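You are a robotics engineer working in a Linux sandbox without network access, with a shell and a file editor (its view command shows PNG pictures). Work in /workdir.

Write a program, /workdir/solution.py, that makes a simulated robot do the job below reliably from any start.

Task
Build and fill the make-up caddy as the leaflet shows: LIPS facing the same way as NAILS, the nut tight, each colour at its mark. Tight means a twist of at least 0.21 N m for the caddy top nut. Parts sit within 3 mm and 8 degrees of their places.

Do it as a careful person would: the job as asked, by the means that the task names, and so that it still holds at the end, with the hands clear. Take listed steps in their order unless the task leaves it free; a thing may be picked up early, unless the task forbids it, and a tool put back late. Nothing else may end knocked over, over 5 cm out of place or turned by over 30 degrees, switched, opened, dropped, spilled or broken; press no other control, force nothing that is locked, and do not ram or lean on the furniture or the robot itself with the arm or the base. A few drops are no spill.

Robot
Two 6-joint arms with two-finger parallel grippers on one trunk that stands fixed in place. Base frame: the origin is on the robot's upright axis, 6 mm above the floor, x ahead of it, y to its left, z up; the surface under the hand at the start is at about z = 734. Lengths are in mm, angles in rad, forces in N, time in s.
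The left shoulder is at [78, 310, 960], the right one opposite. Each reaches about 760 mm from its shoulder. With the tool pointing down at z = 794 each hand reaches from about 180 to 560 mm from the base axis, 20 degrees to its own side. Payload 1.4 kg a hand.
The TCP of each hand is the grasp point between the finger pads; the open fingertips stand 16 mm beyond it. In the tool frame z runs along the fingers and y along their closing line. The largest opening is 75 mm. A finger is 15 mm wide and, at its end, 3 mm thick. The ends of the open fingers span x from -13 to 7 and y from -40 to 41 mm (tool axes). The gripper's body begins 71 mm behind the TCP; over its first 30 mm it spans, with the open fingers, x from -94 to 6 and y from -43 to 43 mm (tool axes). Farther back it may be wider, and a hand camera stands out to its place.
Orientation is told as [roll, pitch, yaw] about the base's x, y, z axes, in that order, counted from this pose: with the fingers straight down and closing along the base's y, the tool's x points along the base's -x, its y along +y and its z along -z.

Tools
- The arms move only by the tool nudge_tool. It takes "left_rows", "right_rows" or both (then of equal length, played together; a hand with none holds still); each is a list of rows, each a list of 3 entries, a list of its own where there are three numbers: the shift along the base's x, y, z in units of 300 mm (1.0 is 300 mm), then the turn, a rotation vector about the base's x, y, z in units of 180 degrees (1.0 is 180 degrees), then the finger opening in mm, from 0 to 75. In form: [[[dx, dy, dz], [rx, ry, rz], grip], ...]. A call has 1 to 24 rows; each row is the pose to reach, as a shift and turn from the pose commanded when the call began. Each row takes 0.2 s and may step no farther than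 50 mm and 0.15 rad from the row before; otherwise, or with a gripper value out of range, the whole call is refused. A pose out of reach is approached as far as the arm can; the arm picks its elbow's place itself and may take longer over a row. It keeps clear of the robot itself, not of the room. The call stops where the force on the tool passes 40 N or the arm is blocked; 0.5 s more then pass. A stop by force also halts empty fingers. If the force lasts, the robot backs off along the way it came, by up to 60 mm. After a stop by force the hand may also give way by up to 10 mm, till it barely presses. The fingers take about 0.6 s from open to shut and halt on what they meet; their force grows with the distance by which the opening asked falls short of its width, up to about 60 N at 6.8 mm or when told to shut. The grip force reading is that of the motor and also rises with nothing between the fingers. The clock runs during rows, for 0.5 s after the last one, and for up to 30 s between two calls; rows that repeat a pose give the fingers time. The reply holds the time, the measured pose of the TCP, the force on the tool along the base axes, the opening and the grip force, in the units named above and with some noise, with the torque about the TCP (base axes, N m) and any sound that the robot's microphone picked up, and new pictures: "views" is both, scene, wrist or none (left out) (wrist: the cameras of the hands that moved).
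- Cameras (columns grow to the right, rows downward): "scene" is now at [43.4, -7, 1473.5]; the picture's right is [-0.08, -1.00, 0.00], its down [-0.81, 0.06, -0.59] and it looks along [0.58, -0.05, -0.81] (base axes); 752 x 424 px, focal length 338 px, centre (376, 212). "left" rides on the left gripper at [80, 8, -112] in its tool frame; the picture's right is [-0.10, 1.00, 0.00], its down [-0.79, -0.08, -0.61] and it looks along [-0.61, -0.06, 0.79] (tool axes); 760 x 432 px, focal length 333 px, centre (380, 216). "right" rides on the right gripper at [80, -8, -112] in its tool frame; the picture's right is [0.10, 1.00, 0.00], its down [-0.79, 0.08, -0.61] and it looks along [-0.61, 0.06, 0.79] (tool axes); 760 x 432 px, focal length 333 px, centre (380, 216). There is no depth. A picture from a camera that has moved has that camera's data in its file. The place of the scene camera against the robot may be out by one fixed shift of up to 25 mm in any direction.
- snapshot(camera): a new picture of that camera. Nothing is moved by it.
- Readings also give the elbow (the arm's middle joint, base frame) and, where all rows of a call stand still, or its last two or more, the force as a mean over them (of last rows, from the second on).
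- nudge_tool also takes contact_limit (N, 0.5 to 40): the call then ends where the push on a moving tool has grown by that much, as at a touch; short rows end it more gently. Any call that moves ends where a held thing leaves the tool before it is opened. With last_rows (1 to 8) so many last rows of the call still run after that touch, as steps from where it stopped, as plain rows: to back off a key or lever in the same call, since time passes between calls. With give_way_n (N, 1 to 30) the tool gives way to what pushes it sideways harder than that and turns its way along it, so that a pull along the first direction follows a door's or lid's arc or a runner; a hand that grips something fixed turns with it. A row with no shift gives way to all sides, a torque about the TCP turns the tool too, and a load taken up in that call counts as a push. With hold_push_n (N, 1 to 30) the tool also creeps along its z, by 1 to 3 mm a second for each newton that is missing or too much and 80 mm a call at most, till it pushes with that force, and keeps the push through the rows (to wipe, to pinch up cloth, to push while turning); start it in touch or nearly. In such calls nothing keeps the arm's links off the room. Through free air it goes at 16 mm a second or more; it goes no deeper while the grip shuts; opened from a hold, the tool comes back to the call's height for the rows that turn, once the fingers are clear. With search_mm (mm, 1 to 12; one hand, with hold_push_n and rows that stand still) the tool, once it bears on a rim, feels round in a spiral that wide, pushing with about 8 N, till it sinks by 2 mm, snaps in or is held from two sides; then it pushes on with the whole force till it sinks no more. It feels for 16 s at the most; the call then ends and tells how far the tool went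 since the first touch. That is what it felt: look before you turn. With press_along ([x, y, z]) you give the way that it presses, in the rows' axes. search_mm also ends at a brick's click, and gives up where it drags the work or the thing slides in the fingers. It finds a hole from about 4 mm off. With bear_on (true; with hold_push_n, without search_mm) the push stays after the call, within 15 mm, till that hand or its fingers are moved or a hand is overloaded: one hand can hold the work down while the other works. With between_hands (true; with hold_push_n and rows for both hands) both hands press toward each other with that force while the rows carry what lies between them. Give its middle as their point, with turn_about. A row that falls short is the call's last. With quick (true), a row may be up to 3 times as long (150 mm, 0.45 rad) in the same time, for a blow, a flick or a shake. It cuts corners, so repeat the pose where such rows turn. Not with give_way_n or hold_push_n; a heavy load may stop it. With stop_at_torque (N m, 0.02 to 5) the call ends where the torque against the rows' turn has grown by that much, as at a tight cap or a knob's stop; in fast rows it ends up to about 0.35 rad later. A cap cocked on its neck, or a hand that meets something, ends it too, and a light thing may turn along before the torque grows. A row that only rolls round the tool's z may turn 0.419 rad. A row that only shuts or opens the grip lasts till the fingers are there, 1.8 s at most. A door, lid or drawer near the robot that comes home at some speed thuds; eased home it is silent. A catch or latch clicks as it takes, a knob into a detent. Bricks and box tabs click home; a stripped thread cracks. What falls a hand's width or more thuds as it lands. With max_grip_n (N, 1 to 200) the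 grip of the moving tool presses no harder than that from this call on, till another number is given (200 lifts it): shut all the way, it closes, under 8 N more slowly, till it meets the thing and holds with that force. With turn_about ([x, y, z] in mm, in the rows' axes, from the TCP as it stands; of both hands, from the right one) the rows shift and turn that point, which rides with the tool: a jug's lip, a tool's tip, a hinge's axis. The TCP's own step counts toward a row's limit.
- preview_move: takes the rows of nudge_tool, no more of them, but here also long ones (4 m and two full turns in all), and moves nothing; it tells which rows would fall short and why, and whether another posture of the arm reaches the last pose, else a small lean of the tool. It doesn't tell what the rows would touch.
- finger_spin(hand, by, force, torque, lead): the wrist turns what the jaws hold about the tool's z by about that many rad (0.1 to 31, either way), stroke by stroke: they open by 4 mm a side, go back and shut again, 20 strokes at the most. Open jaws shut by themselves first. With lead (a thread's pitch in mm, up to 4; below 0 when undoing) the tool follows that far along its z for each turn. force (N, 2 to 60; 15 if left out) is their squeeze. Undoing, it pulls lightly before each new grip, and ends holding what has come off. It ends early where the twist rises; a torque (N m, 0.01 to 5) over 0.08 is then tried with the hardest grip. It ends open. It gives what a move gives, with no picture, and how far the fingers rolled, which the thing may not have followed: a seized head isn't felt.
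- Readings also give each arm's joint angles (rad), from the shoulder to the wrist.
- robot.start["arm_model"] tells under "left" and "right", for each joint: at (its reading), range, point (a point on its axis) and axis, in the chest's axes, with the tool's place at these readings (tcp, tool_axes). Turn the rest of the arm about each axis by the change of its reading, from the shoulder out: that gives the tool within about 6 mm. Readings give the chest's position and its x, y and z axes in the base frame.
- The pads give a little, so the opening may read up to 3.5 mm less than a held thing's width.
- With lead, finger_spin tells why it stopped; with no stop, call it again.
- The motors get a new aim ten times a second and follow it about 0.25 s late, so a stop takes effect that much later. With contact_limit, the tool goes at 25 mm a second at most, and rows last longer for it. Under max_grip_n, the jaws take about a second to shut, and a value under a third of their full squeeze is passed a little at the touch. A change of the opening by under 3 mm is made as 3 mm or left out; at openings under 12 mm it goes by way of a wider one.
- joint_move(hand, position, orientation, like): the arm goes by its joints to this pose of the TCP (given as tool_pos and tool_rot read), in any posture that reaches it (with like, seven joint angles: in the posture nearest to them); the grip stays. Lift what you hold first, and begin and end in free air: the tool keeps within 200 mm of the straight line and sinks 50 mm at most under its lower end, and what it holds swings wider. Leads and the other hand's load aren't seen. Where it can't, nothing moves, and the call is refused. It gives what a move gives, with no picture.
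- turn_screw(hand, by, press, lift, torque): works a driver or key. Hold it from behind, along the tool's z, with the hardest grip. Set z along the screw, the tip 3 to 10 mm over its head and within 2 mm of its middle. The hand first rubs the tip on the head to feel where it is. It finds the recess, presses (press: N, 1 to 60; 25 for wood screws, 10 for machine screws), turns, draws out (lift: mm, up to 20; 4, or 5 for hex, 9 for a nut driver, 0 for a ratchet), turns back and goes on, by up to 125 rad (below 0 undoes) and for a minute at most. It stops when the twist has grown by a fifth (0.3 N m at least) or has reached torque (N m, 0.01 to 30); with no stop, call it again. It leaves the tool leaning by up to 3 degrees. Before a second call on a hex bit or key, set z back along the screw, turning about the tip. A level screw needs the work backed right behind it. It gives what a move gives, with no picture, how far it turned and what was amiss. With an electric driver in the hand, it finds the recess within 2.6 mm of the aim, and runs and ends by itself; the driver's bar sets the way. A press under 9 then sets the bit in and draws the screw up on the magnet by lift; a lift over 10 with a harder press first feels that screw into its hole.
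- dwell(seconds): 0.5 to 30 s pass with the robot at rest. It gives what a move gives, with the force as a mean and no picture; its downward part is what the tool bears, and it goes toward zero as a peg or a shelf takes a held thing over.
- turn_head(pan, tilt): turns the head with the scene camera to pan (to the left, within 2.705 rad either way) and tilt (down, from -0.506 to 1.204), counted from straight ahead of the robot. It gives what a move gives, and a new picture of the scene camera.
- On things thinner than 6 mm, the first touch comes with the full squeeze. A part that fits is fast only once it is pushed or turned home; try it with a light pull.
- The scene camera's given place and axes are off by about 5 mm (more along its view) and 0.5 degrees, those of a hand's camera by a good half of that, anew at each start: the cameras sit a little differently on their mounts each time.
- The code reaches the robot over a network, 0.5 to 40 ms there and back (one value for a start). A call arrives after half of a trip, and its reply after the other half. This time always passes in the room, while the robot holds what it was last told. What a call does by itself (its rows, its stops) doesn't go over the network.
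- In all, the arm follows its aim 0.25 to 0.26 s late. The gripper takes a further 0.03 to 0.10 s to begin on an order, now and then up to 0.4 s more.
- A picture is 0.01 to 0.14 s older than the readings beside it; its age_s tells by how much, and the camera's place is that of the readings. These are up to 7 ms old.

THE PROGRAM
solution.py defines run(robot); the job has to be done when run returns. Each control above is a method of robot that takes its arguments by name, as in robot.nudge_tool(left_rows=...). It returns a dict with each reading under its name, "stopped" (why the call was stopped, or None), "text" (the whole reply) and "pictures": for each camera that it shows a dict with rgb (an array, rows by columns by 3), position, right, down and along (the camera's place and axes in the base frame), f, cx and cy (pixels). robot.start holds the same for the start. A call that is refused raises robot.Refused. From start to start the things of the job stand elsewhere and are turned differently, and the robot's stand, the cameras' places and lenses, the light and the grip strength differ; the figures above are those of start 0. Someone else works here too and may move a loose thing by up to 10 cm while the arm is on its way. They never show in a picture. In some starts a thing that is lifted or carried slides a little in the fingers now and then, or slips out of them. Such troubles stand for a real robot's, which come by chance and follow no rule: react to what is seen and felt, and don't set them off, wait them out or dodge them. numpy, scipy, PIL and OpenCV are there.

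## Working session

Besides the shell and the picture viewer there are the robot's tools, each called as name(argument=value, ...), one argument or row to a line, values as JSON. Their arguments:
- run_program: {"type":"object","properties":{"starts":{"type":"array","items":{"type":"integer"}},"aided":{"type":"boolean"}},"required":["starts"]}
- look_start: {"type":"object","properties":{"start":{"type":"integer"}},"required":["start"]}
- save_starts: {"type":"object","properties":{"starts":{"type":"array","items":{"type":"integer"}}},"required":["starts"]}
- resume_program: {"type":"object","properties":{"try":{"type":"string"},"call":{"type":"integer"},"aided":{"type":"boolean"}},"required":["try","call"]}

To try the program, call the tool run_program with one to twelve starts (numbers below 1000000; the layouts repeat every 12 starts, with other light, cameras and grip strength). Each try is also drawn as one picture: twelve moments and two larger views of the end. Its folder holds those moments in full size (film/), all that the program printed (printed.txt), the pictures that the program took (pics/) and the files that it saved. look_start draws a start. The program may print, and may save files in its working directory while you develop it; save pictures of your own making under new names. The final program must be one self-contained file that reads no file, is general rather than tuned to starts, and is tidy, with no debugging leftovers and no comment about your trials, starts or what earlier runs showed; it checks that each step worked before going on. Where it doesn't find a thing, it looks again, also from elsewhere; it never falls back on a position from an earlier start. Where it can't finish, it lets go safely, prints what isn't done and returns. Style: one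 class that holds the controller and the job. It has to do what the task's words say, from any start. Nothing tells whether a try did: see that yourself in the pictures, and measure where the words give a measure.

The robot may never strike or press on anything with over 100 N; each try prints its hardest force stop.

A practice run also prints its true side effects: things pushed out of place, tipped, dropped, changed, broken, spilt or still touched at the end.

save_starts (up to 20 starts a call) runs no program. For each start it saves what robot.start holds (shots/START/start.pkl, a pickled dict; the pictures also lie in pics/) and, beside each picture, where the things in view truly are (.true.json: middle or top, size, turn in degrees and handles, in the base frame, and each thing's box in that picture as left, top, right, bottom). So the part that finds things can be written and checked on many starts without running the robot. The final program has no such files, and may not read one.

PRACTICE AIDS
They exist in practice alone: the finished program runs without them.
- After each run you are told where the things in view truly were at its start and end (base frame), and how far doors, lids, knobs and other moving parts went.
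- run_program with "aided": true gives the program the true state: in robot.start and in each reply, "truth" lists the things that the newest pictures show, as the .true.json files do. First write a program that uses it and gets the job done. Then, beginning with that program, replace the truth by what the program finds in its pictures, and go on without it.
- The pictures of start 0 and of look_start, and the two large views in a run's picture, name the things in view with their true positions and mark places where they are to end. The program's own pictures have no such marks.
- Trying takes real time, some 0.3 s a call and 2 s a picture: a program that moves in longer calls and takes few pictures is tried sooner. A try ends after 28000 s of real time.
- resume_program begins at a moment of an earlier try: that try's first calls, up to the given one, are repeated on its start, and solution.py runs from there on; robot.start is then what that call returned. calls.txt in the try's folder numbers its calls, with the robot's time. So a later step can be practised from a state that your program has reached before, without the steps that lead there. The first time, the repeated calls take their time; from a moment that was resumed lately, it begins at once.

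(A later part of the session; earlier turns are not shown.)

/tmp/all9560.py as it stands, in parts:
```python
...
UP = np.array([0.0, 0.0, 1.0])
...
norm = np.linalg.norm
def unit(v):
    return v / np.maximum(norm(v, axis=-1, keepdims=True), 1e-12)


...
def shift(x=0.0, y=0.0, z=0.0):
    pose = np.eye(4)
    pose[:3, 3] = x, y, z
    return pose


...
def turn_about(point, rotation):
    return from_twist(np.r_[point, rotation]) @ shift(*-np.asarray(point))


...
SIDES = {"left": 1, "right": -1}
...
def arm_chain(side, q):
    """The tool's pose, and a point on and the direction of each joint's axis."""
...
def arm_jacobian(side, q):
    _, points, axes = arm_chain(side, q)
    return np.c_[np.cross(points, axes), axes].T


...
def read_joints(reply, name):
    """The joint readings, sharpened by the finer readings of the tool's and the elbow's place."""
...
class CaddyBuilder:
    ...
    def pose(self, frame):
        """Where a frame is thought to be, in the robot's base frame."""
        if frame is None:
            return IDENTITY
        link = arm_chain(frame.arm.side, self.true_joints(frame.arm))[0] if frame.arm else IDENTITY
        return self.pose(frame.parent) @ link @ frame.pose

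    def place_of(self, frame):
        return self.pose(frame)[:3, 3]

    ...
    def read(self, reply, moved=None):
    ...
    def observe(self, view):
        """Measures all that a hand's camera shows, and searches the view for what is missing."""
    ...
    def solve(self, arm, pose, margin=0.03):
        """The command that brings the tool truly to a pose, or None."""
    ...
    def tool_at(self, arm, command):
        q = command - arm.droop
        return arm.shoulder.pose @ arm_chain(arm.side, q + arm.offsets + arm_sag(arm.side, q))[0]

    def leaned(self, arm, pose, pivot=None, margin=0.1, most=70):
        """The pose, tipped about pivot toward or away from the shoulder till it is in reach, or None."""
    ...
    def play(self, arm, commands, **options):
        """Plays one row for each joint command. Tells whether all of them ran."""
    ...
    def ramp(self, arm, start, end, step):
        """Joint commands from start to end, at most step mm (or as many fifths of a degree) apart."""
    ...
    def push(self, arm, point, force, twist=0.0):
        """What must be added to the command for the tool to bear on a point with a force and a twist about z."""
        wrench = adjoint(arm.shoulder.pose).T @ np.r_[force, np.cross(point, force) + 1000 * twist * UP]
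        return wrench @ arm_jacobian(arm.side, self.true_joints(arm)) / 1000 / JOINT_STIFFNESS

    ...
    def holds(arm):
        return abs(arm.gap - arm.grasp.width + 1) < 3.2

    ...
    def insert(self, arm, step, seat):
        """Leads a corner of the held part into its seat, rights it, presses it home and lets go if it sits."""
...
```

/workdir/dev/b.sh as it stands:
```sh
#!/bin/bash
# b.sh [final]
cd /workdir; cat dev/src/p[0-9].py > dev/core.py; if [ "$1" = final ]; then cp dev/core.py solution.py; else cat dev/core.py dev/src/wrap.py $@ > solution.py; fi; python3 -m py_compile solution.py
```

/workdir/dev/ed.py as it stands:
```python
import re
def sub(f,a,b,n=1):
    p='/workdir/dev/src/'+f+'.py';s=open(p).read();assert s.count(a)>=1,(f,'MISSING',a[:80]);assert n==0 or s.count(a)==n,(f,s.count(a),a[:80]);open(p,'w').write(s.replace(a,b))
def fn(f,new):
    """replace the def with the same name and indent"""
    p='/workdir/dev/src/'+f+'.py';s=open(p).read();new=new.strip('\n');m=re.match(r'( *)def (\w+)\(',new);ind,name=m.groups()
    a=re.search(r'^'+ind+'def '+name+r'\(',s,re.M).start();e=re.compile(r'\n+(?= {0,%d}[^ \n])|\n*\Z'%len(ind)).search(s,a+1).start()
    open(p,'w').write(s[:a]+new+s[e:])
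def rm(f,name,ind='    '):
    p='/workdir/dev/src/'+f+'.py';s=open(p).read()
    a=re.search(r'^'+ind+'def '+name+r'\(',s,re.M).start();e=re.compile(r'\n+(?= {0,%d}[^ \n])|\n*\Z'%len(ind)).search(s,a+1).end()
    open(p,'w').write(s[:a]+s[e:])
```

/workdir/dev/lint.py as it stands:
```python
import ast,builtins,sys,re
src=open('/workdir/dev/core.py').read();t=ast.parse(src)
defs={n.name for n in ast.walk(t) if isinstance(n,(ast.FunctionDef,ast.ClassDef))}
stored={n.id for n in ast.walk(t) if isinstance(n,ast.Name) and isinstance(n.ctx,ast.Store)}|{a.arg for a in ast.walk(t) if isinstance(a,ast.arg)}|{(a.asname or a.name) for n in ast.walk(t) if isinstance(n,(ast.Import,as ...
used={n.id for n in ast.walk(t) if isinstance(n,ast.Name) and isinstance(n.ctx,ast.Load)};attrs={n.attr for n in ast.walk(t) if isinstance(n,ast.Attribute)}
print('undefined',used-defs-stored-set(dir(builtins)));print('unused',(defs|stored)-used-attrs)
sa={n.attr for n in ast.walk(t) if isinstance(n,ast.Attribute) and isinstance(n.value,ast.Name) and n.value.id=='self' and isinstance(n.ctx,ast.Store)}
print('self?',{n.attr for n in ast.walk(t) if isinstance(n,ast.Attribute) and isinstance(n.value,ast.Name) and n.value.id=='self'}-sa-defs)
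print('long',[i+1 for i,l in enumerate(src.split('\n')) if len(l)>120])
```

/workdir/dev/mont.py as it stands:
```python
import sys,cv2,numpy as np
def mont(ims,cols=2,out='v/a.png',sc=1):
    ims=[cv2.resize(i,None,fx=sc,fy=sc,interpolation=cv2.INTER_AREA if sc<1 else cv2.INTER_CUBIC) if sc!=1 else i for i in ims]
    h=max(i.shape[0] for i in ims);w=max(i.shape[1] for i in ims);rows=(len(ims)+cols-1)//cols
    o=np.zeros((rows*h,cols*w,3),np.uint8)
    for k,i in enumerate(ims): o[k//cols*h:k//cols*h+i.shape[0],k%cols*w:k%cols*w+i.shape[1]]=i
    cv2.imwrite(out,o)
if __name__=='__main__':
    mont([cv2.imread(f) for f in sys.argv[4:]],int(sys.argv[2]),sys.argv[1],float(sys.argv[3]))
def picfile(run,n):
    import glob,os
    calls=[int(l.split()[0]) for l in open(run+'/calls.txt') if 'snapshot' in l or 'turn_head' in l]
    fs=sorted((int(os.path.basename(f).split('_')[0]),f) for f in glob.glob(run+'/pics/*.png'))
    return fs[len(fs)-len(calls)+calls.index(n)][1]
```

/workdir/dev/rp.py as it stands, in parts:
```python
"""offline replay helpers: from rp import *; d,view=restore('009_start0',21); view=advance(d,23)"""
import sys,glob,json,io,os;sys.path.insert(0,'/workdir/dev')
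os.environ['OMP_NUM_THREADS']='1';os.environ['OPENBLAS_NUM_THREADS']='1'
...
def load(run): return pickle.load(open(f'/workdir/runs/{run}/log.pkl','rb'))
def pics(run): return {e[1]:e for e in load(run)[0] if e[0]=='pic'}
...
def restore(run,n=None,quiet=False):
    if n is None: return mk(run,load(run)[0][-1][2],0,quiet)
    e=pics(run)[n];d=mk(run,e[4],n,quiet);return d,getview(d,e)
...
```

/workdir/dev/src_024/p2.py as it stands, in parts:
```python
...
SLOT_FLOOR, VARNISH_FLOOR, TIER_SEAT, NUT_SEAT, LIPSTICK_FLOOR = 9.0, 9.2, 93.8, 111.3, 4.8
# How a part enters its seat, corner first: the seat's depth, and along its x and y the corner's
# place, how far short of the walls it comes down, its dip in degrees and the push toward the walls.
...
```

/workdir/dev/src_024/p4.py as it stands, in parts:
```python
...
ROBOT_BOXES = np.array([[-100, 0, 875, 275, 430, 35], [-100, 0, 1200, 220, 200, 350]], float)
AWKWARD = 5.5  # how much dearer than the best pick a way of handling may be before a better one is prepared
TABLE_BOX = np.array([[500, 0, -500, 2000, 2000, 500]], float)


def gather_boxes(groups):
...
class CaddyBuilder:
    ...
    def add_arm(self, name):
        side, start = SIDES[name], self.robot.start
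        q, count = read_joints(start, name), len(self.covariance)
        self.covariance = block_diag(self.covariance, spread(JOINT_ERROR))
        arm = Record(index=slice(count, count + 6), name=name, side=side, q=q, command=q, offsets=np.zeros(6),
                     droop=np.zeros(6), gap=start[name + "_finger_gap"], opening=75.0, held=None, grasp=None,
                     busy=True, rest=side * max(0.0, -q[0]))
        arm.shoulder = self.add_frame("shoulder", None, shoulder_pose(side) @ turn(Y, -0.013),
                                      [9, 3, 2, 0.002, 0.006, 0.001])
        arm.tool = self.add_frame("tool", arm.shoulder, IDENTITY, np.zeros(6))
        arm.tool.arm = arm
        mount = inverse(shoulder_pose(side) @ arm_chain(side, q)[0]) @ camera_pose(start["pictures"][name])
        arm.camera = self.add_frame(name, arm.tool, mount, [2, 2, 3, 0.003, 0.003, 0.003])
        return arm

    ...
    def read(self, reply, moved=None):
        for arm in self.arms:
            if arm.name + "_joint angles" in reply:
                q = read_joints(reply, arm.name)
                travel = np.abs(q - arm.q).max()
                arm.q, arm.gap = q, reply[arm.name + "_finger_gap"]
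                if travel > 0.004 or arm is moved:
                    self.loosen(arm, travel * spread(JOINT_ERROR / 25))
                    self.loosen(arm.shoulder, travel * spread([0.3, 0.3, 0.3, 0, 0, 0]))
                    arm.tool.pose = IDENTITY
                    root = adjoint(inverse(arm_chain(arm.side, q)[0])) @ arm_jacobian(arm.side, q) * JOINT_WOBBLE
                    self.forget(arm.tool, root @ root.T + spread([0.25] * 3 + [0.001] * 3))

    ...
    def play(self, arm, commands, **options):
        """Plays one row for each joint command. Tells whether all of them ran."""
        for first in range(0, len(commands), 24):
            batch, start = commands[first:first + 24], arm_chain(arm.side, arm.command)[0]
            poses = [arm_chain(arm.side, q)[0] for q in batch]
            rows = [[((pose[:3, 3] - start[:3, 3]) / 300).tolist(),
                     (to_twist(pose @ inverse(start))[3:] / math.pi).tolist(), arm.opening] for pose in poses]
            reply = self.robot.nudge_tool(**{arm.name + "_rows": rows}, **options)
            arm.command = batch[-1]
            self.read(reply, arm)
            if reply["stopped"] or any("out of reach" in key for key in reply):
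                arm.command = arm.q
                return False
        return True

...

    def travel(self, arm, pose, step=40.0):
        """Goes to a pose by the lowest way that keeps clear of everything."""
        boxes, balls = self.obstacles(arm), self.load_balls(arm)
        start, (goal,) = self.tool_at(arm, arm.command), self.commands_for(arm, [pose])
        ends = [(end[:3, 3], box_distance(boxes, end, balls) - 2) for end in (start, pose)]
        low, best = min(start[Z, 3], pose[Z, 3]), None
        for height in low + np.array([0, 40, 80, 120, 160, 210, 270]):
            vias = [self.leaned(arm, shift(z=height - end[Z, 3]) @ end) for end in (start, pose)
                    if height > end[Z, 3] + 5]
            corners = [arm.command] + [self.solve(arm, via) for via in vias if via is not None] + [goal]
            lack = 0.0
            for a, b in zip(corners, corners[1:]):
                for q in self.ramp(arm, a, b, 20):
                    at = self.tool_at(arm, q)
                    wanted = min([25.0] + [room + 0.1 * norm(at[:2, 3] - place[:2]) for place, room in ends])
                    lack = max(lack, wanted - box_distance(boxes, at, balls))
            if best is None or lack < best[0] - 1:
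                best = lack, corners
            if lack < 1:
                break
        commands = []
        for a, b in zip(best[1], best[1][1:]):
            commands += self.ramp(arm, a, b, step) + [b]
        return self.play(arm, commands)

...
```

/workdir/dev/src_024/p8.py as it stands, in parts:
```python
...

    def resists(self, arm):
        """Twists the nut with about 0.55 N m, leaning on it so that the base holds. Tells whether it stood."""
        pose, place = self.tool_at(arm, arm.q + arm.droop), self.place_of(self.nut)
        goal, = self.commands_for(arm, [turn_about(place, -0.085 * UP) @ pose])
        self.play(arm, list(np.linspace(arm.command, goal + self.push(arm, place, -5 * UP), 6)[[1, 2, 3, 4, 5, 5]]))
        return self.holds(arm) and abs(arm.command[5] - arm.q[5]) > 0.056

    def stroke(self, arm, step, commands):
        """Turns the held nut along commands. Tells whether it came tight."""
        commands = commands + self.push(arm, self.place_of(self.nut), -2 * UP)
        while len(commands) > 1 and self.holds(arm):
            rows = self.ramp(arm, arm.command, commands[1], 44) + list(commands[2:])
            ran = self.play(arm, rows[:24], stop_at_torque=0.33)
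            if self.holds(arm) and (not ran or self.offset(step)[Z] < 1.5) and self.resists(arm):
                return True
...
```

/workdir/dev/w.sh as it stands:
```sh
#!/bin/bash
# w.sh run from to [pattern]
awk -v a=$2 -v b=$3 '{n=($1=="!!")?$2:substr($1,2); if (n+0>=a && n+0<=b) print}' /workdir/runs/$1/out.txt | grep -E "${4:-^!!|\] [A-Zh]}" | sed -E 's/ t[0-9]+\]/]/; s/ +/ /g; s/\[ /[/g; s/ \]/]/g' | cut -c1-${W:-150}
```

View /workdir/v/a.png

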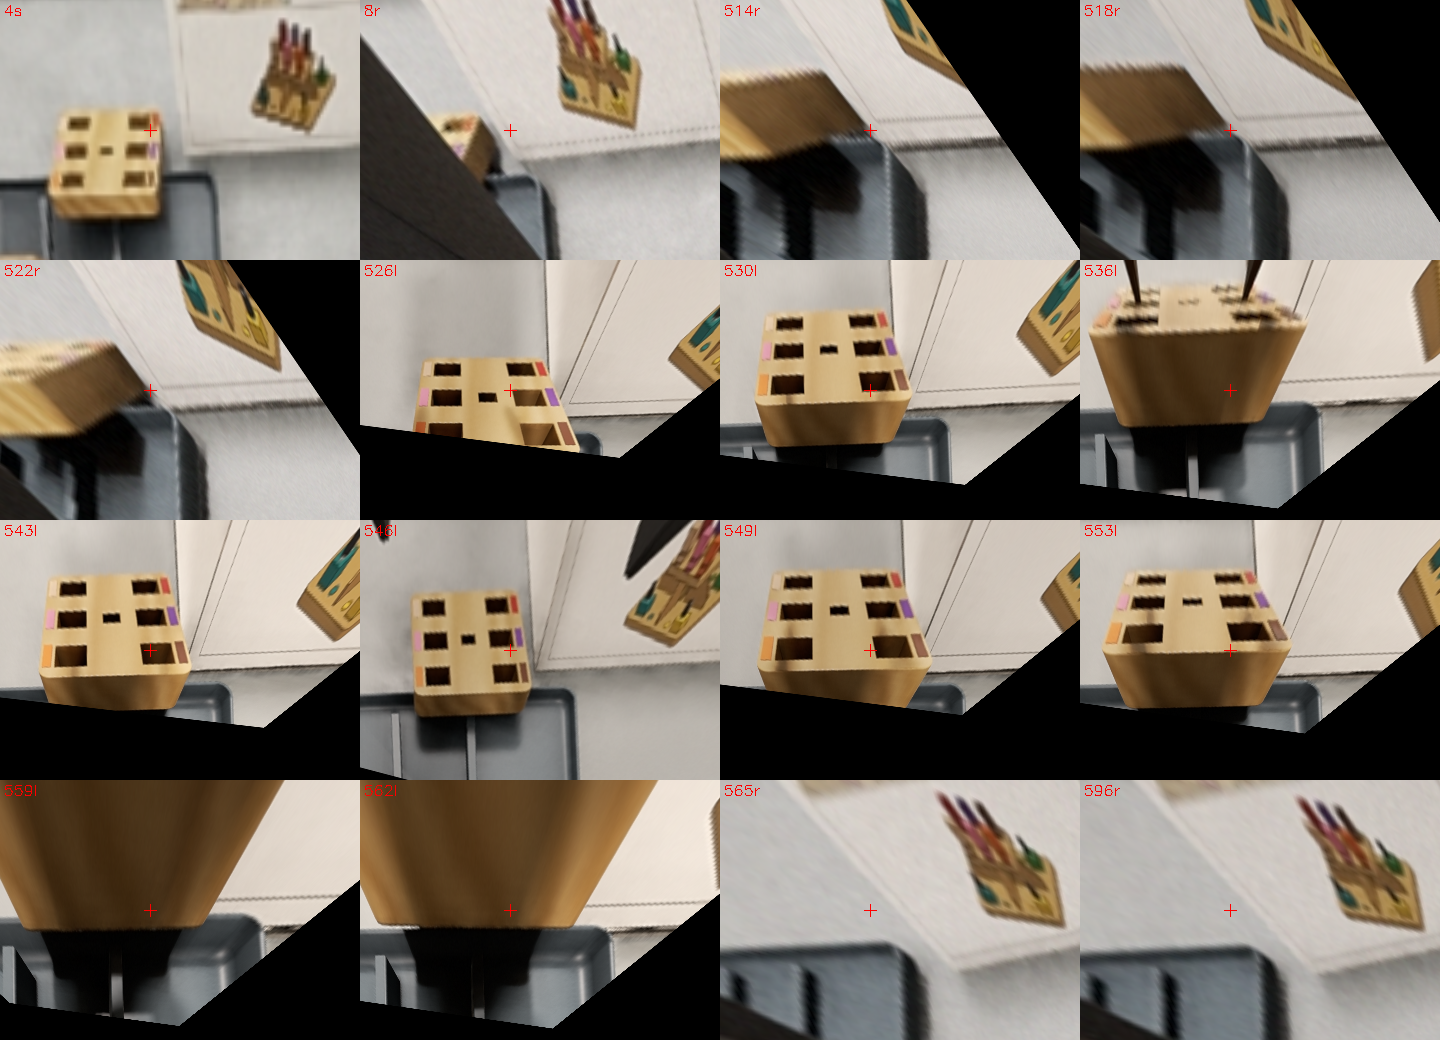

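```bash
cd /workdir; cat > /tmp/e.py <<'EOF'
import sys; sys.path.insert(0,'/workdir/dev')
from ed import *
sub('p4','''            if reply["stopped"] or any("out of reach" in key for key in reply):
                arm.command = arm.q
                return False''','''            if reply["stopped"] or any("out of reach" in key for key in reply):
                for each in self.arms if reply["stopped"] else [arm]:
                    each.command = each.q
                return False''')
sub('p4','''        """Plays one row for each joint command. Tells whether all of them ran."""''',
'''        """Plays one row for each joint command. Tells whether all ran; a stop resets the commands of both arms."""''')
sub('p4','''    def travel(self, arm, pose, step=40.0):''','''    def way_out(self, arm, pose, height, swinging):
        """Commands that lead from a pose up to a height and, ahead of a swing, in from the back of the table."""
        outward, rise = pose[:2, 3] - arm.shoulder.pose[:2, 3], max(0.0, height - pose[Z, 3])
        moves = [shift(z=rise)] if rise > 5 else []
        if swinging and norm(outward) > SWING_RADIUS + 10:
            moves.append(shift(*SWING_RADIUS * unit(outward) - outward, rise))
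        vias = [self.leaned(arm, move @ pose) for move in moves]
        return [self.solve(arm, via) for via in vias if via is not None]

    def travel(self, arm, pose, step=40.0):''')
sub('p4','''            vias = [self.leaned(arm, shift(z=height - end[Z, 3]) @ end) for end in (start, pose)
                    if height > end[Z, 3] + 5]
            corners = [arm.command] + [self.solve(arm, via) for via in vias if via is not None] + [goal]
''','''            out, back = (self.way_out(arm, end, height, abs(goal[0] - arm.command[0]) > 0.15) for end in (start, pose))
            corners = [arm.command, *out, *back[::-1], goal]
''')
sub('p4','''TABLE_BOX = np.array([[500, 0, -500, 2000, 2000, 500]], float)
''','')
sub('p4','''AWKWARD = 5.5''','''TABLE_BOX = np.array([[500, 0, -500, 2000, 2000, 500]], float)
SWING_RADIUS = 550.0
AWKWARD = 5.5''')
EOF
python3 /tmp/e.py; dev/b.sh; python3 dev/lint.py
cat > dev/t21.py <<'EOF'
"""first-look corrections of hand against part in take"""
import sys; sys.path.insert(0,'/workdir/dev')
from rp import *
R=[]
for run in sys.argv[1:]:
    P=pics(run)
    for l in open(f'/workdir/runs/{run}/out.txt'):
        if '] TAKE' in l and ('tier' in l or 'green' in l or 'blue' in l or 'brown' in l):
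            n=int(l.split()[0][1:]);m=min(k for k in P if k>n);name=l.split('TAKE ')[1].split(' left')[0].split(' right')[0]
            d,v=restore(run,m,True);t=[t for t in d.things if t.name==name][0];a=v.camera.parent.arm
            p0=d.place_of(a.tool)-d.place_of(t);lag=d.place_of(a.tool)-d.tool_at(a,a.command)[:3,3];d.observe(v);p1=d.place_of(a.tool)-d.place_of(t)
            R.append((norm(p1-p0),run[-2:],m,name,p1-p0,lag))
for r in sorted(R,key=lambda r:-r[0])[:14]: print(*r[1:])
print(len(R),np.std([r[4] for r in R],0),np.min([r[4]+r[5] for r in R],0))
EOF
python3 dev/t21.py 024_start{72..83}
```

```text
undefined {'trouble'}
unused {'__init__', '_'}
self? set()
long []
80 543 tier [-25.    6.5   3.6] [-0.8 -6.8  1.6]
80 526 tier [ 8.7 14.2 -3.4] [5.  5.8 9.2]
74 204 green varnish [10.6 -8.4 -7.2] [-3.3 -1.2  7.2]
76 221 green varnish [ 3.8  7.3 -9.1] [ 0.2 -1.8  9.3]
80 549 tier [ 4.2 10.  -1.1] [-4.2 -4.3 -0.1]
74 233 blue varnish [ 4.  -4.4 -6.8] [-0.6  4.6 10.4]
75 347 tier [-3.2 -4.7 -1.1] [0.1 0.3 5.4]
75 225 green varnish [ 1.7 -1.5 -4.3] [-4.2 -2.9  4.2]
77 408 tier [ 1.9 -4.1 -1.3] [ 2.7 -0.1 12.2]
72 265 blue varnish [-2.  -1.3 -4. ] [0.8 0.  6.3]
78 537 brown lipstick [ 0.4 -3.6  2.1] [-3.   1.3 -5.3]
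76 266 blue varnish [ 0.5  2.1 -3.2] [ 0.2  3.4 10.8]
77 271 green varnish [-1.5  2.4 -2.4] [-1.6 -1.2  5.5]
79 489 tier [-3.2 -1.9  0.2] [-2.3 -5.3  5.2]
53 [4.2 3.3 2.2] [-25.8  -9.6 -14.2]
```

```bash
cd /workdir; cat > dev/t22.py <<'EOF'
"""end of the tightening"""
import sys; sys.path.insert(0,'/workdir/dev')
from rp import *
for run in sys.argv[1:]:
    ev,log=load(run);L=open(f'/workdir/runs/{run}/out.txt').read().split('\n')
    N=[int(l.split()[0][1:]) for l in L if 'RESISTS True' in l][-1];print(run)
    for n,name,k,r in log:
        if N-9<n<=N+5:
            if name=='snapshot': print('  ',n,[(t['centre'],t['yaw']) for t in r.get('truth') or [] if 'base' in t['name'] or 'tier' in t['name']])
            elif 'stop_at_torque' in k or n>=N-4 and len(list(k.values())[0])==6:
                h=list(k)[0][:-5];print('  ',n,len(k[h+'_rows']),(r['stopped'] or '')[:17],'yaw',r[h+'_tool_rot'][2],r[h+'_ft_torque'],r[h+'_contact_force'])
EOF
python3 dev/t22.py 024_start{72,74,75,79,80,82}
```

```text
024_start72
   477 [([333.0, 14.0, 808.0], -62.0), ([333.0, 14.0, 849.0], -62.0)]
   479 24 stopped in row 7  yaw 0.159 [-0.4, -0.13, 0.02] [1.8, -0.8, 2.3]
   480 6  yaw 0.124 [0.5, 0.07, 0.24] [-1.4, -0.4, 4.4]
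   481 19 stopped in row 6  yaw -0.416 [-0.18, 0.05, 0.0] [1.6, -0.5, 0.2]
   482 6  yaw -0.436 [0.23, 0.22, 0.45] [0.5, -0.3, 3.4]
   486 [([333.0, 14.0, 808.0], -62.0), ([334.0, 14.0, 849.0], -62.0)]
024_start74
   438 24  yaw -2.487 [0.09, 0.08, 0.04] [3.7, -3.2, 3.0]
   443 [([326.0, 25.0, 811.0], -158.0), ([326.0, 25.0, 852.0], -157.0)]
   445 24 stopped in row 6  yaw 0.37 [-0.05, -0.04, -0.04] [2.0, -2.3, 2.9]
   446 6  yaw 0.342 [0.43, 0.18, 0.22] [-0.6, -0.9, 6.9]
   450 [([326.0, 25.0, 811.0], -158.0), ([326.0, 25.0, 852.0], -157.0)]
024_start75
   482 [([331.0, 5.0, 811.0], -158.0), ([331.0, 5.0, 852.0], -157.0)]
   484 24 stopped in row 9  yaw -0.319 [-0.23, 0.0, 0.08] [2.1, -1.8, 0.5]
   485 6  yaw -0.367 [0.23, -0.13, 0.24] [-2.5, 1.6, 2.2]
   486 16 stopped in row 3  yaw -0.551 [-0.14, 0.05, 0.01] [-0.4, 0.1, 0.1]
   487 6  yaw -0.58 [0.07, -0.24, 0.44] [-3.3, 1.7, 1.3]
   488 14 stopped in row 3  yaw -0.703 [-0.02, 0.15, -0.03] [-0.2, 0.3, 0.5]
   489 6  yaw -0.723 [0.32, -0.17, 0.45] [0.5, -2.0, 4.0]
   493 [([331.0, 5.0, 811.0], -158.0), ([331.0, 5.0, 852.0], -158.0)]
024_start79
   605 24  yaw -2.565 [-0.44, -0.39, 0.04] [-0.9, 0.4, 0.5]
   610 [([324.0, 6.0, 799.0], 41.0), ([324.0, 7.0, 840.0], 42.0)]
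   612 24 stopped in row 18 yaw -1.529 [0.1, -0.02, -0.07] [-2.9, 2.8, 0.3]
   613 6  yaw -1.553 [-0.21, -0.51, 0.29] [-0.7, -1.3, 4.0]
   617 [([324.0, 6.0, 799.0], 41.0), ([324.0, 7.0, 840.0], 41.0)]
024_start80
   667 24  yaw -2.578 [-0.26, -0.2, 0.05] [0.1, -1.3, 1.7]
   672 [([297.0, 0.0, 800.0], 92.0), ([297.0, 0.0, 841.0], 93.0)]
   674 24 stopped in row 22 yaw -2.14 [0.36, 0.35, 0.07] [0.2, 0.2, -0.4]
   675 6  yaw -2.169 [-0.18, -0.29, 0.26] [-1.9, 0.0, 0.0]
   679 [([297.0, 0.0, 800.0], 92.0), ([296.0, -1.0, 841.0], 93.0)]
024_start82
   488 24  yaw -2.606 [-0.3, -0.46, 0.06] [0.8, -2.6, 0.3]
   493 [([332.0, -45.0, 797.0], 119.0), ([333.0, -46.0, 838.0], 120.0)]
   495 24 stopped in row 24 yaw -2.269 [0.04, 0.04, -0.07] [-1.4, 4.0, -0.3]
   496 6  yaw -2.295 [-0.29, -0.47, 0.14] [-1.4, 0.1, 3.2]
   500 [([332.0, -45.0, 797.0], 119.0), ([332.0, -46.0, 838.0], 120.0)]
```

```bash
cd /workdir; cat > dev/t23.py <<'EOF'
import sys; sys.path.insert(0,'/workdir/dev')
from rp import *
np.set_printoptions(precision=2)
R=[]
for p in sorted(glob.glob('/workdir/runs/02[0124]_start*')):
    run=p.split('/')[-1];L=open(p+'/out.txt').read().split('\n')
    if not any('RESISTS' in l for l in L): continue
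    ev,log=load(run);S={n:(k,r) for n,name,k,r in log}
    for l in L:
        if 'RESISTS' in l:
            n=int(l.split()[0][1:]);k,r=S[n];h=list(k)[0][:-5];side=SIDES[h];q=read_joints(r,h);q0=read_joints(S[n-1][1],h)
            lag=np.array(l.split('[')[-1].split(']')[0].split(),float)
            tcp=arm_chain(side,q)[0][:3,3];F=np.array(r[h+'_contact_force']);M=np.array(r[h+'_ft_torque'])
            tau=-np.r_[F,np.cross(tcp,F)+1000*M]@arm_jacobian(side,q)/1000
            R.append((run,n,h[0],'True' in l,q[5],lag,tau,M[2],(q-q0)[5]*1e3,bool(S[n-1][1]['stopped'])))
pickle.dump(R,open('/tmp/res.pkl','wb'))
A=np.array([r[5] for r in R])/1e3;B=np.array([r[6] for r in R])
for j in range(6): k=A[:,j]@B[:,j]/(A[:,j]@A[:,j]);print(j,round(k,1),np.std(B[:,j]-k*A[:,j]).round(3))
for r in R:
    if r[0]>'022_start65': print(r[0][2:],r[1],r[2],str(r[3])[0],f'q6 {r[4]:.2f} lag {r[5][5]:.0f} moved {r[8]:.0f} tau6 {r[6][5]:.2f} Mz {r[7]:.2f} k {r[6][5]/r[5][5]*1e3:.1f}','' if r[9] else 'ran')
EOF
python3 dev/t23.py
```

```text
0 8.9 0.28
1 75.3 1.146
2 73.7 0.766
3 -5.7 0.623
4 9.3 0.109
5 5.3 0.113
2_start67 667 l F q6 -1.66 lag -13 moved -71 tau6 0.13 Mz 0.04 k -10.4 ran
2_start67 674 l F q6 -1.64 lag -23 moved -61 tau6 -0.04 Mz 0.06 k 1.6 ran
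2_start67 681 l F q6 -1.65 lag -24 moved -60 tau6 -0.04 Mz 0.08 k 1.7 ran
2_start67 688 l F q6 0.65 lag -54 moved -24 tau6 -0.28 Mz 0.28 k 5.2 
2_start67 690 l T q6 0.42 lag -58 moved -19 tau6 -0.40 Mz 0.44 k 7.0 
2_start69 627 l F q6 -1.68 lag -2 moved -74 tau6 0.15 Mz 0.01 k -66.5 ran
2_start69 634 l F q6 -1.67 lag -6 moved -70 tau6 0.08 Mz 0.02 k -13.3 ran
2_start69 641 l F q6 -1.67 lag -4 moved -72 tau6 0.11 Mz 0.04 k -26.2 ran
2_start69 648 l F q6 1.09 lag -44 moved -27 tau6 -0.32 Mz 0.24 k 7.3 
2_start69 650 l F q6 0.56 lag -52 moved -17 tau6 -0.46 Mz 0.33 k 8.7 
2_start69 652 l T q6 0.46 lag -61 moved -9 tau6 -0.31 Mz 0.30 k 5.1 
2_start70 765 l F q6 -1.67 lag -19 moved -64 tau6 0.06 Mz 0.05 k -3.2 ran
2_start70 772 l F q6 -1.68 lag -14 moved -69 tau6 0.12 Mz 0.02 k -8.4 ran
2_start70 779 l F q6 0.66 lag -52 moved -25 tau6 -0.28 Mz 0.18 k 5.4 
2_start70 781 l T q6 0.51 lag -62 moved -15 tau6 -0.41 Mz 0.38 k 6.6 
2_start71 1057 l F q6 -1.57 lag -7 moved -82 tau6 0.04 Mz 0.06 k -4.9 ran
2_start71 1070 l F q6 -1.55 lag -19 moved -70 tau6 -0.00 Mz 0.05 k 0.0 ran
2_start71 1077 l T q6 0.57 lag -58 moved -24 tau6 -0.32 Mz 0.20 k 5.6 
4_start72 459 l F q6 -1.62 lag -26 moved -57 tau6 0.09 Mz 0.03 k -3.3 ran
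4_start72 466 l F q6 -1.63 lag -20 moved -63 tau6 -0.08 Mz 0.07 k 3.8 ran
4_start72 473 l F q6 -1.63 lag -19 moved -64 tau6 0.05 Mz 0.02 k -2.8 ran
4_start72 480 l F q6 0.85 lag -45 moved -32 tau6 -0.26 Mz 0.24 k 5.7 
4_start72 482 l T q6 0.34 lag -58 moved -17 tau6 -0.46 Mz 0.45 k 7.8 
4_start73 613 r F q6 1.64 lag 19 moved 66 tau6 0.02 Mz 0.05 k 1.3 ran
4_start73 620 r F q6 1.63 lag 19 moved 67 tau6 0.02 Mz 0.03 k 1.0 ran
4_start73 627 r F q6 1.63 lag 24 moved 61 tau6 0.05 Mz 0.03 k 2.1 ran
4_start73 634 r F q6 -0.86 lag 39 moved 40 tau6 0.28 Mz 0.21 k 7.2 
4_start73 636 r F q6 -0.47 lag 49 moved 28 tau6 0.34 Mz 0.38 k 6.9 
4_start73 638 r T q6 -0.34 lag 62 moved 13 tau6 0.34 Mz 0.35 k 5.4 
4_start74 425 l F q6 -1.49 lag -15 moved -69 tau6 -0.01 Mz 0.06 k 0.9 ran
4_start74 432 l F q6 -1.63 lag -21 moved -65 tau6 0.03 Mz 0.00 k -1.3 ran
4_start74 439 l F q6 -1.62 lag -32 moved -54 tau6 0.01 Mz 0.01 k -0.2 ran
4_start74 446 l T q6 1.06 lag -56 moved -24 tau6 -0.25 Mz 0.22 k 4.4 
4_start75 471 l F q6 -1.65 lag -27 moved -61 tau6 -0.07 Mz 0.03 k 2.6 ran
4_start75 478 l F q6 -1.67 lag -20 moved -67 tau6 0.10 Mz 0.08 k -4.9 ran
4_start75 485 l F q6 0.46 lag -38 moved -41 tau6 -0.19 Mz 0.24 k 5.0 
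4_start75 487 l F q6 0.27 lag -54 moved -25 tau6 -0.44 Mz 0.44 k 8.2 
4_start75 489 l T q6 0.14 lag -61 moved -18 tau6 -0.46 Mz 0.45 k 7.6 
4_start76 508 l F q6 -1.65 lag -14 moved -72 tau6 -0.09 Mz 0.04 k 6.6 ran
4_start76 515 l F q6 -1.65 lag -20 moved -66 tau6 -0.06 Mz 0.07 k 2.9 ran
4_start76 522 l F q6 -1.64 lag -22 moved -64 tau6 -0.11 Mz 0.14 k 5.1 ran
4_start76 529 l F q6 1.27 lag -40 moved -43 tau6 -0.23 Mz 0.34 k 5.9 
4_start76 531 l T q6 0.50 lag -59 moved -19 tau6 -0.49 Mz 0.54 k 8.3 
4_start77 509 l F q6 -1.67 lag -12 moved -72 tau6 0.13 Mz 0.00 k -10.9 ran
4_start77 516 l F q6 -1.66 lag -15 moved -68 tau6 -0.08 Mz 0.04 k 5.4 ran
4_start77 523 l F q6 -1.66 lag -22 moved -61 tau6 0.05 Mz 0.02 k -2.1 ran
4_start77 530 l F q6 0.84 lag -52 moved -25 tau6 -0.23 Mz 0.23 k 4.3 
4_start77 532 l T q6 0.61 lag -61 moved -15 tau6 -0.48 Mz 0.49 k 7.9 
4_start78 513 l F q6 -1.70 lag -25 moved -62 tau6 0.02 Mz 0.04 k -0.7 ran
4_start78 520 l F q6 -1.71 lag -14 moved -73 tau6 -0.01 Mz 0.02 k 0.7 ran
4_start78 527 l F q6 0.68 lag -45 moved -36 tau6 -0.35 Mz 0.26 k 7.8 
4_start78 529 l T q6 0.47 lag -60 moved -20 tau6 -0.48 Mz 0.42 k 8.1 
4_start79 599 l F q6 -1.65 lag -22 moved -62 tau6 -0.01 Mz 0.03 k 0.6 ran
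4_start79 606 l F q6 -1.64 lag -23 moved -61 tau6 0.00 Mz 0.07 k -0.1 ran
4_start79 613 l T q6 -0.61 lag -56 moved -21 tau6 -0.28 Mz 0.29 k 5.0 
4_start80 655 l F q6 -1.66 lag -36 moved -56 tau6 0.10 Mz 0.02 k -2.7 ran
4_start80 668 l F q6 -1.63 lag -45 moved -47 tau6 -0.04 Mz 0.05 k 0.9 ran
4_start80 675 l T q6 -1.19 lag -60 moved -28 tau6 -0.34 Mz 0.26 k 5.6 
4_start81 466 l F q6 -1.66 lag -22 moved -63 tau6 -0.05 Mz 0.03 k 2.1 ran
4_start81 473 l F q6 -1.66 lag -22 moved -63 tau6 -0.05 Mz 0.02 k 2.4 ran
4_start81 480 l F q6 -1.67 lag -24 moved -61 tau6 -0.15 Mz 0.07 k 6.1 ran
4_start81 487 l F q6 0.75 lag -54 moved -25 tau6 -0.16 Mz 0.22 k 3.0 
4_start81 489 l T q6 0.64 lag -61 moved -17 tau6 -0.41 Mz 0.41 k 6.6 
4_start82 469 l F q6 -1.69 lag -14 moved -69 tau6 0.05 Mz 0.05 k -3.6 ran
4_start82 482 l F q6 -1.67 lag -26 moved -58 tau6 -0.11 Mz 0.06 k 4.1 ran
4_start82 489 l F q6 -1.68 lag -19 moved -64 tau6 -0.28 Mz 0.04 k 14.8 ran
4_start82 496 l T q6 -1.31 lag -56 moved -25 tau6 -0.17 Mz 0.14 k 3.0 
4_start83 562 l F q6 -1.54 lag -14 moved -71 tau6 -0.15 Mz 0.07 k 10.5 ran
4_start83 569 l F q6 -1.54 lag -15 moved -70 tau6 0.03 Mz 0.05 k -2.2 ran
4_start83 576 l F q6 0.94 lag -53 moved -26 tau6 -0.34 Mz 0.20 k 6.4 
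4_start83 578 l T q6 0.70 lag -64 moved -14 tau6 -0.46 Mz 0.34 k 7.2 
```

```bash
cd /workdir; cat > /tmp/e.py <<'EOF'
import sys; sys.path.insert(0,'/workdir/dev')
from ed import *
fn('p8','''
    def resists(self, arm):
        """Inches the nut on while it bites, leaning on it so that the base holds. Tells whether it came tight."""
        pose, place = self.tool_at(arm, arm.q + arm.droop), self.place_of(self.nut)
        for angle in np.arange(0.085, 0.9, 0.055):
            goal = self.solve(arm, turn_about(place, -angle * UP) @ pose)
            if goal is None:
                break
            goal = goal + self.push(arm, place, -5 * UP)
            self.play(arm, self.ramp(arm, arm.command, goal, 6) + [goal] * 2)
            if not (self.holds(arm) and BITING_TWIST < arm.twist < FULL_TWIST):
                break
        return self.holds(arm) and arm.twist > TIGHT_TWIST
''')
sub('p2','''# How a part enters its seat''','''BITING_TWIST, TIGHT_TWIST, FULL_TWIST = 0.11, 0.32, 0.39  # N m on the nut as read, with the wrist's friction
# How a part enters its seat''')
sub('p4','''                arm.q, arm.gap = q, reply[arm.name + "_finger_gap"]
''','''                arm.q, arm.gap, arm.twist = q, reply[arm.name + "_finger_gap"], reply[arm.name + "_ft_torque"][Z]
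''')
sub('p4','''                     busy=True, rest=''','''                     twist=0.0, busy=True, rest=''')
EOF
python3 /tmp/e.py; W=170 dev/w.sh 024_start73 405 540 '^!!|\] [A-Zh]' | grep -v "HOVER" | cut -c1-125
```

```text
[405] WATCH [4.3 6.3 42.1] [2.8 1.4 4.4] inhand [-0.8 0.2 1.3 -0.3 -1.4 0.4] 8.3
[409] WATCH [6.4 5.2 33.1] [0.1 -0.5 -0.] inhand [-0.8 0.3 1.3 -0.2 -1.5 0.3] 8.3
[412] WATCH [4.2 0.4 30.1] [0.2 -0.6 -0.8] inhand [-0.8 0.3 1.4 -0.1 -1.6 0.4] 8.3
[415] WATCH [4.8 2.2 32.2] [0.6 -0. 0.3] inhand [-0.8 0.3 1.4 -0.2 -1.6 0.2] 8.3
[417] WORK True [4.6 -7.9 28.7] [-2.4 -2.1 -0.7] F [-2.2, 4.6, 8.2]
[418] WATCH [11.5 -1.9 30.6] [-2. -2.3 -1.3] inhand [-0.8 0.3 1.2 -0.2 -1. 0.5] 8.3
[422] hunt brown lipstick False 0.81 
[422] hunt brown lipstick True 0.89 [350.5 -453.4 753.2] yaw 1.5 tilt 20.3
[423] WATCH [10.8 13.4 50.8] [0.6 0.1 -0.4] inhand [-0.6 0.3 1.3 -0.2 -1. 0.5] 8.3
[427] WATCH [-4. -3.1 31.9] [0.4 0.2 0.] inhand [-0.6 0.2 1.5 -0.4 -0.8 0.5] 8.3
[429] UPSET tier left
[429] WATCH [-3.1 -2.8 27.9] [6.6 0.7 0.] inhand [-2. 0. 7.2 -0.1 5.9 0.1] 8.3
[432] WATCH [-3.7 -0.9 31.8] [0.3 0.8 -0.1] inhand [-2. 0. 7.3 -0.2 6.2 0.1] 8.3
[434] WORK True [-0.5 -2.3 4.9] [-0.1 -0.6 -0.1] F [-0.9, 0.3, 0.6]
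[435] WORK True [1.7 -1.7 -0.5] [0.2 -1.4 0.] F [-1.0, 0.2, -0.2]
[436] UPSET tier left
[436] WATCH [0.8 -1.1 -6.4] [7.5 -1.7 0.5] inhand [-1.1 0.5 10. -1. 13.5 0.] 8.3
[441] WATCH [-2.4 -1.8 52.3] [1.5 0.7 -0.1] inhand [-1.5 0.5 10.7 -1.1 14. -0.4] 8.3
[444] WATCH [-3.1 -2.2 34.1] [0. 0.2 -0.1] inhand [-1.6 0.5 10.8 -1. 14.1 -0.6] 8.3
[447] WATCH [0.5 -2.1 38.1] [-0.5 -0.6 -0.2] inhand [-1.7 0.4 10.8 -0.8 13.9 -0.6] 8.3
[449] WATCH [-2.1 -1. 33.8] [-0.2 0.1 -0.2] inhand [-1.7 0.4 10.8 -0.7 13.8 -0.6] 8.3
[451] WORK True [2. -3.5 10.9] [-0.7 -0.8 -0.1] F [-1.1, 0.3, 3.4]
[452] WORK True [-0.7 -5.7 0.2] [-0. -0.6 -0.3] F [1.6, -2.6, -1.1]
[453] WATCH [-1.4 -7. 0.7] [-0.4 -1.1 0.1] inhand [-1.7 0.3 10.7 -1. 13.5 -0.2] 8.3
[458] WATCH [-1. 0.3 49.5] [0.7 1.1 -0.1] inhand [-1.7 0.3 10.8 -1. 13.5 -0.3] 8.3
[462] WATCH [-0.7 0.2 32.3] [0.1 0.5 0.4] inhand [-1.7 0.4 10.8 -1.2 13.5 -0.7] 8.3
[464] WORK True [-1.2 -3.6 5.8] [-0.3 -0.7 -0.2] F [-0.4, -1.4, 0.9]
[465] WORK True [-1. -5.2 -0.] [-0.2 -0.8 -0.4] F [1.4, -3.0, -0.2]
[466] WATCH [-1. -6.7 0.4] [-0. -1.2 0.1] inhand [-1.6 0.3 10.8 -1.4 13.7 -0.5] 8.3
[471] WATCH [-2.7 1. 49.4] [0.4 0.8 -0.2] inhand [-1.8 0.4 11. -1.5 13.5 -0.7] 8.3
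[474] WATCH [-0. 1.9 34.2] [0.4 0.2 0.4] inhand [-1.8 0.4 11.1 -1.3 13.9 -0.8] 8.3
[475] WATCH [-0.1 2. 34.] [0.5 0.2 0.4] inhand [-1.8 0.4 11.2 -1.3 14. -0.8] 8.3
[476] WATCH [-0.1 2.1 33.8] [0.8 0.2 0.4] inhand [-1.7 0.4 11.3 -1.3 14.3 -0.8] 8.3
[478] WORK True [2.7 -2.8 12.7] [-0.5 -0.9 -0.] F [0.0, -0.4, 3.3]
[479] WORK True [-1.4 -5.8 -0.5] [-0.2 -0.6 -0.6] F [-0.4, -1.4, 0.8]
[480] WATCH [-1.1 -7.1 0.8] [-0.4 -1.1 -0.1] inhand [-1.7 0.3 11.2 -1.5 14.1 -0.4] 8.3
[485] WATCH [-3.7 -1.2 51.3] [0.8 1. -0.3] inhand [-1.7 0.4 11.4 -1.6 14.2 -0.7] 8.3
[489] WATCH [-2.4 1.1 31.2] [0.3 0.9 -0.1] inhand [-1.8 0.4 11.4 -1.4 14.3 -0.8] 8.3
[492] WATCH [-0.2 -0.1 33.4] [0.2 0.3 -0.1] inhand [-1.8 0.4 11.4 -1.2 14.4 -0.9] 8.3
[494] WORK True [2.4 -1.2 13.] [-0.5 -0.8 0.] F [-0.6, 0.7, 2.4]
[495] WORK True [-1.3 -6.1 -0.7] [-0.1 -1.1 -0.6] F [-0.6, -2.7, -0.3]
[496] WATCH [-0.7 -7.2 0.8] [-0.5 -1.8 -0.2] inhand [-1.8 0.4 11.3 -1.5 14. -0.4] 8.3
[498] INSERTED tier False
[498] SETDOWN tier
[498] SETDOWN tier
[498] SETDOWN tier
[500] WATCH [236.7 43.3 -53.9] [8.9 3.7 49.1] inhand [-1.7 0.3 10.9 -1.2 14.1 -0.5] 8.3
[504] WATCH [237.4 52.5 -80.4] [8.5 3.9 50.3] inhand [-1.5 0.3 10.5 -0.9 14.1 -0.5] 8.3
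[505] WORK True [232.8 55.6 -91.7] [9.9 5.1 51.3] F [-3.3, 3.6, -0.3]
[512] hunt tier True 0.95 [558.9 -215. 741.9] yaw 31.5 tilt 0.5
[514] TAKE tier right [558.7 -215.2 742.6] yaw 31.6 tilt 0.2 tilt 10 [-2.7 0. 26.]
[522] TOOK True 36.2 [0.2 1.1 0.9 0.9 1.5 -0.3]
[524] WATCH [222.7 51.4 -75.2] [-0.6 1.4 50.8] inhand [0.7 0.2 3.4 -0.1 0.3 -0.1] 36.2
[527] WATCH [-1.1 -0.6 56.1] [-0.8 1.2 0.2] inhand [0.7 0.1 3.3 0.1 0.4 -0.1] 36.2
[531] WATCH [-0.2 -0.7 34.4] [-0.3 0.2 0.] inhand [0.8 0.2 3.2 0.3 0.4 -0.] 36.2
[533] WORK True [0.3 -0.6 0.3] [-0.3 -0.2 -0.1] F [-0.9, 0.4, 1.6]
[534] WORK True [1. -1.3 0.4] [-0.2 -0.2 0.] F [0.3, 1.2, 1.4]
[535] WATCH [0.5 -0.5 0.2] [-0.2 -0.5 0.2] inhand [0.7 0.2 3.4 0.3 0.2 -0.] 36.2
[538] INSERTED tier True
[539] SITS tier True 0.69 [0.2 -0.2 0.1] [-0.5 0.1 0.3]
[539] TAKE nut right [472.1 -16. 748.6] yaw -0.9 tilt 0.6 tilt 0 [-1. 1.7 22.]
```

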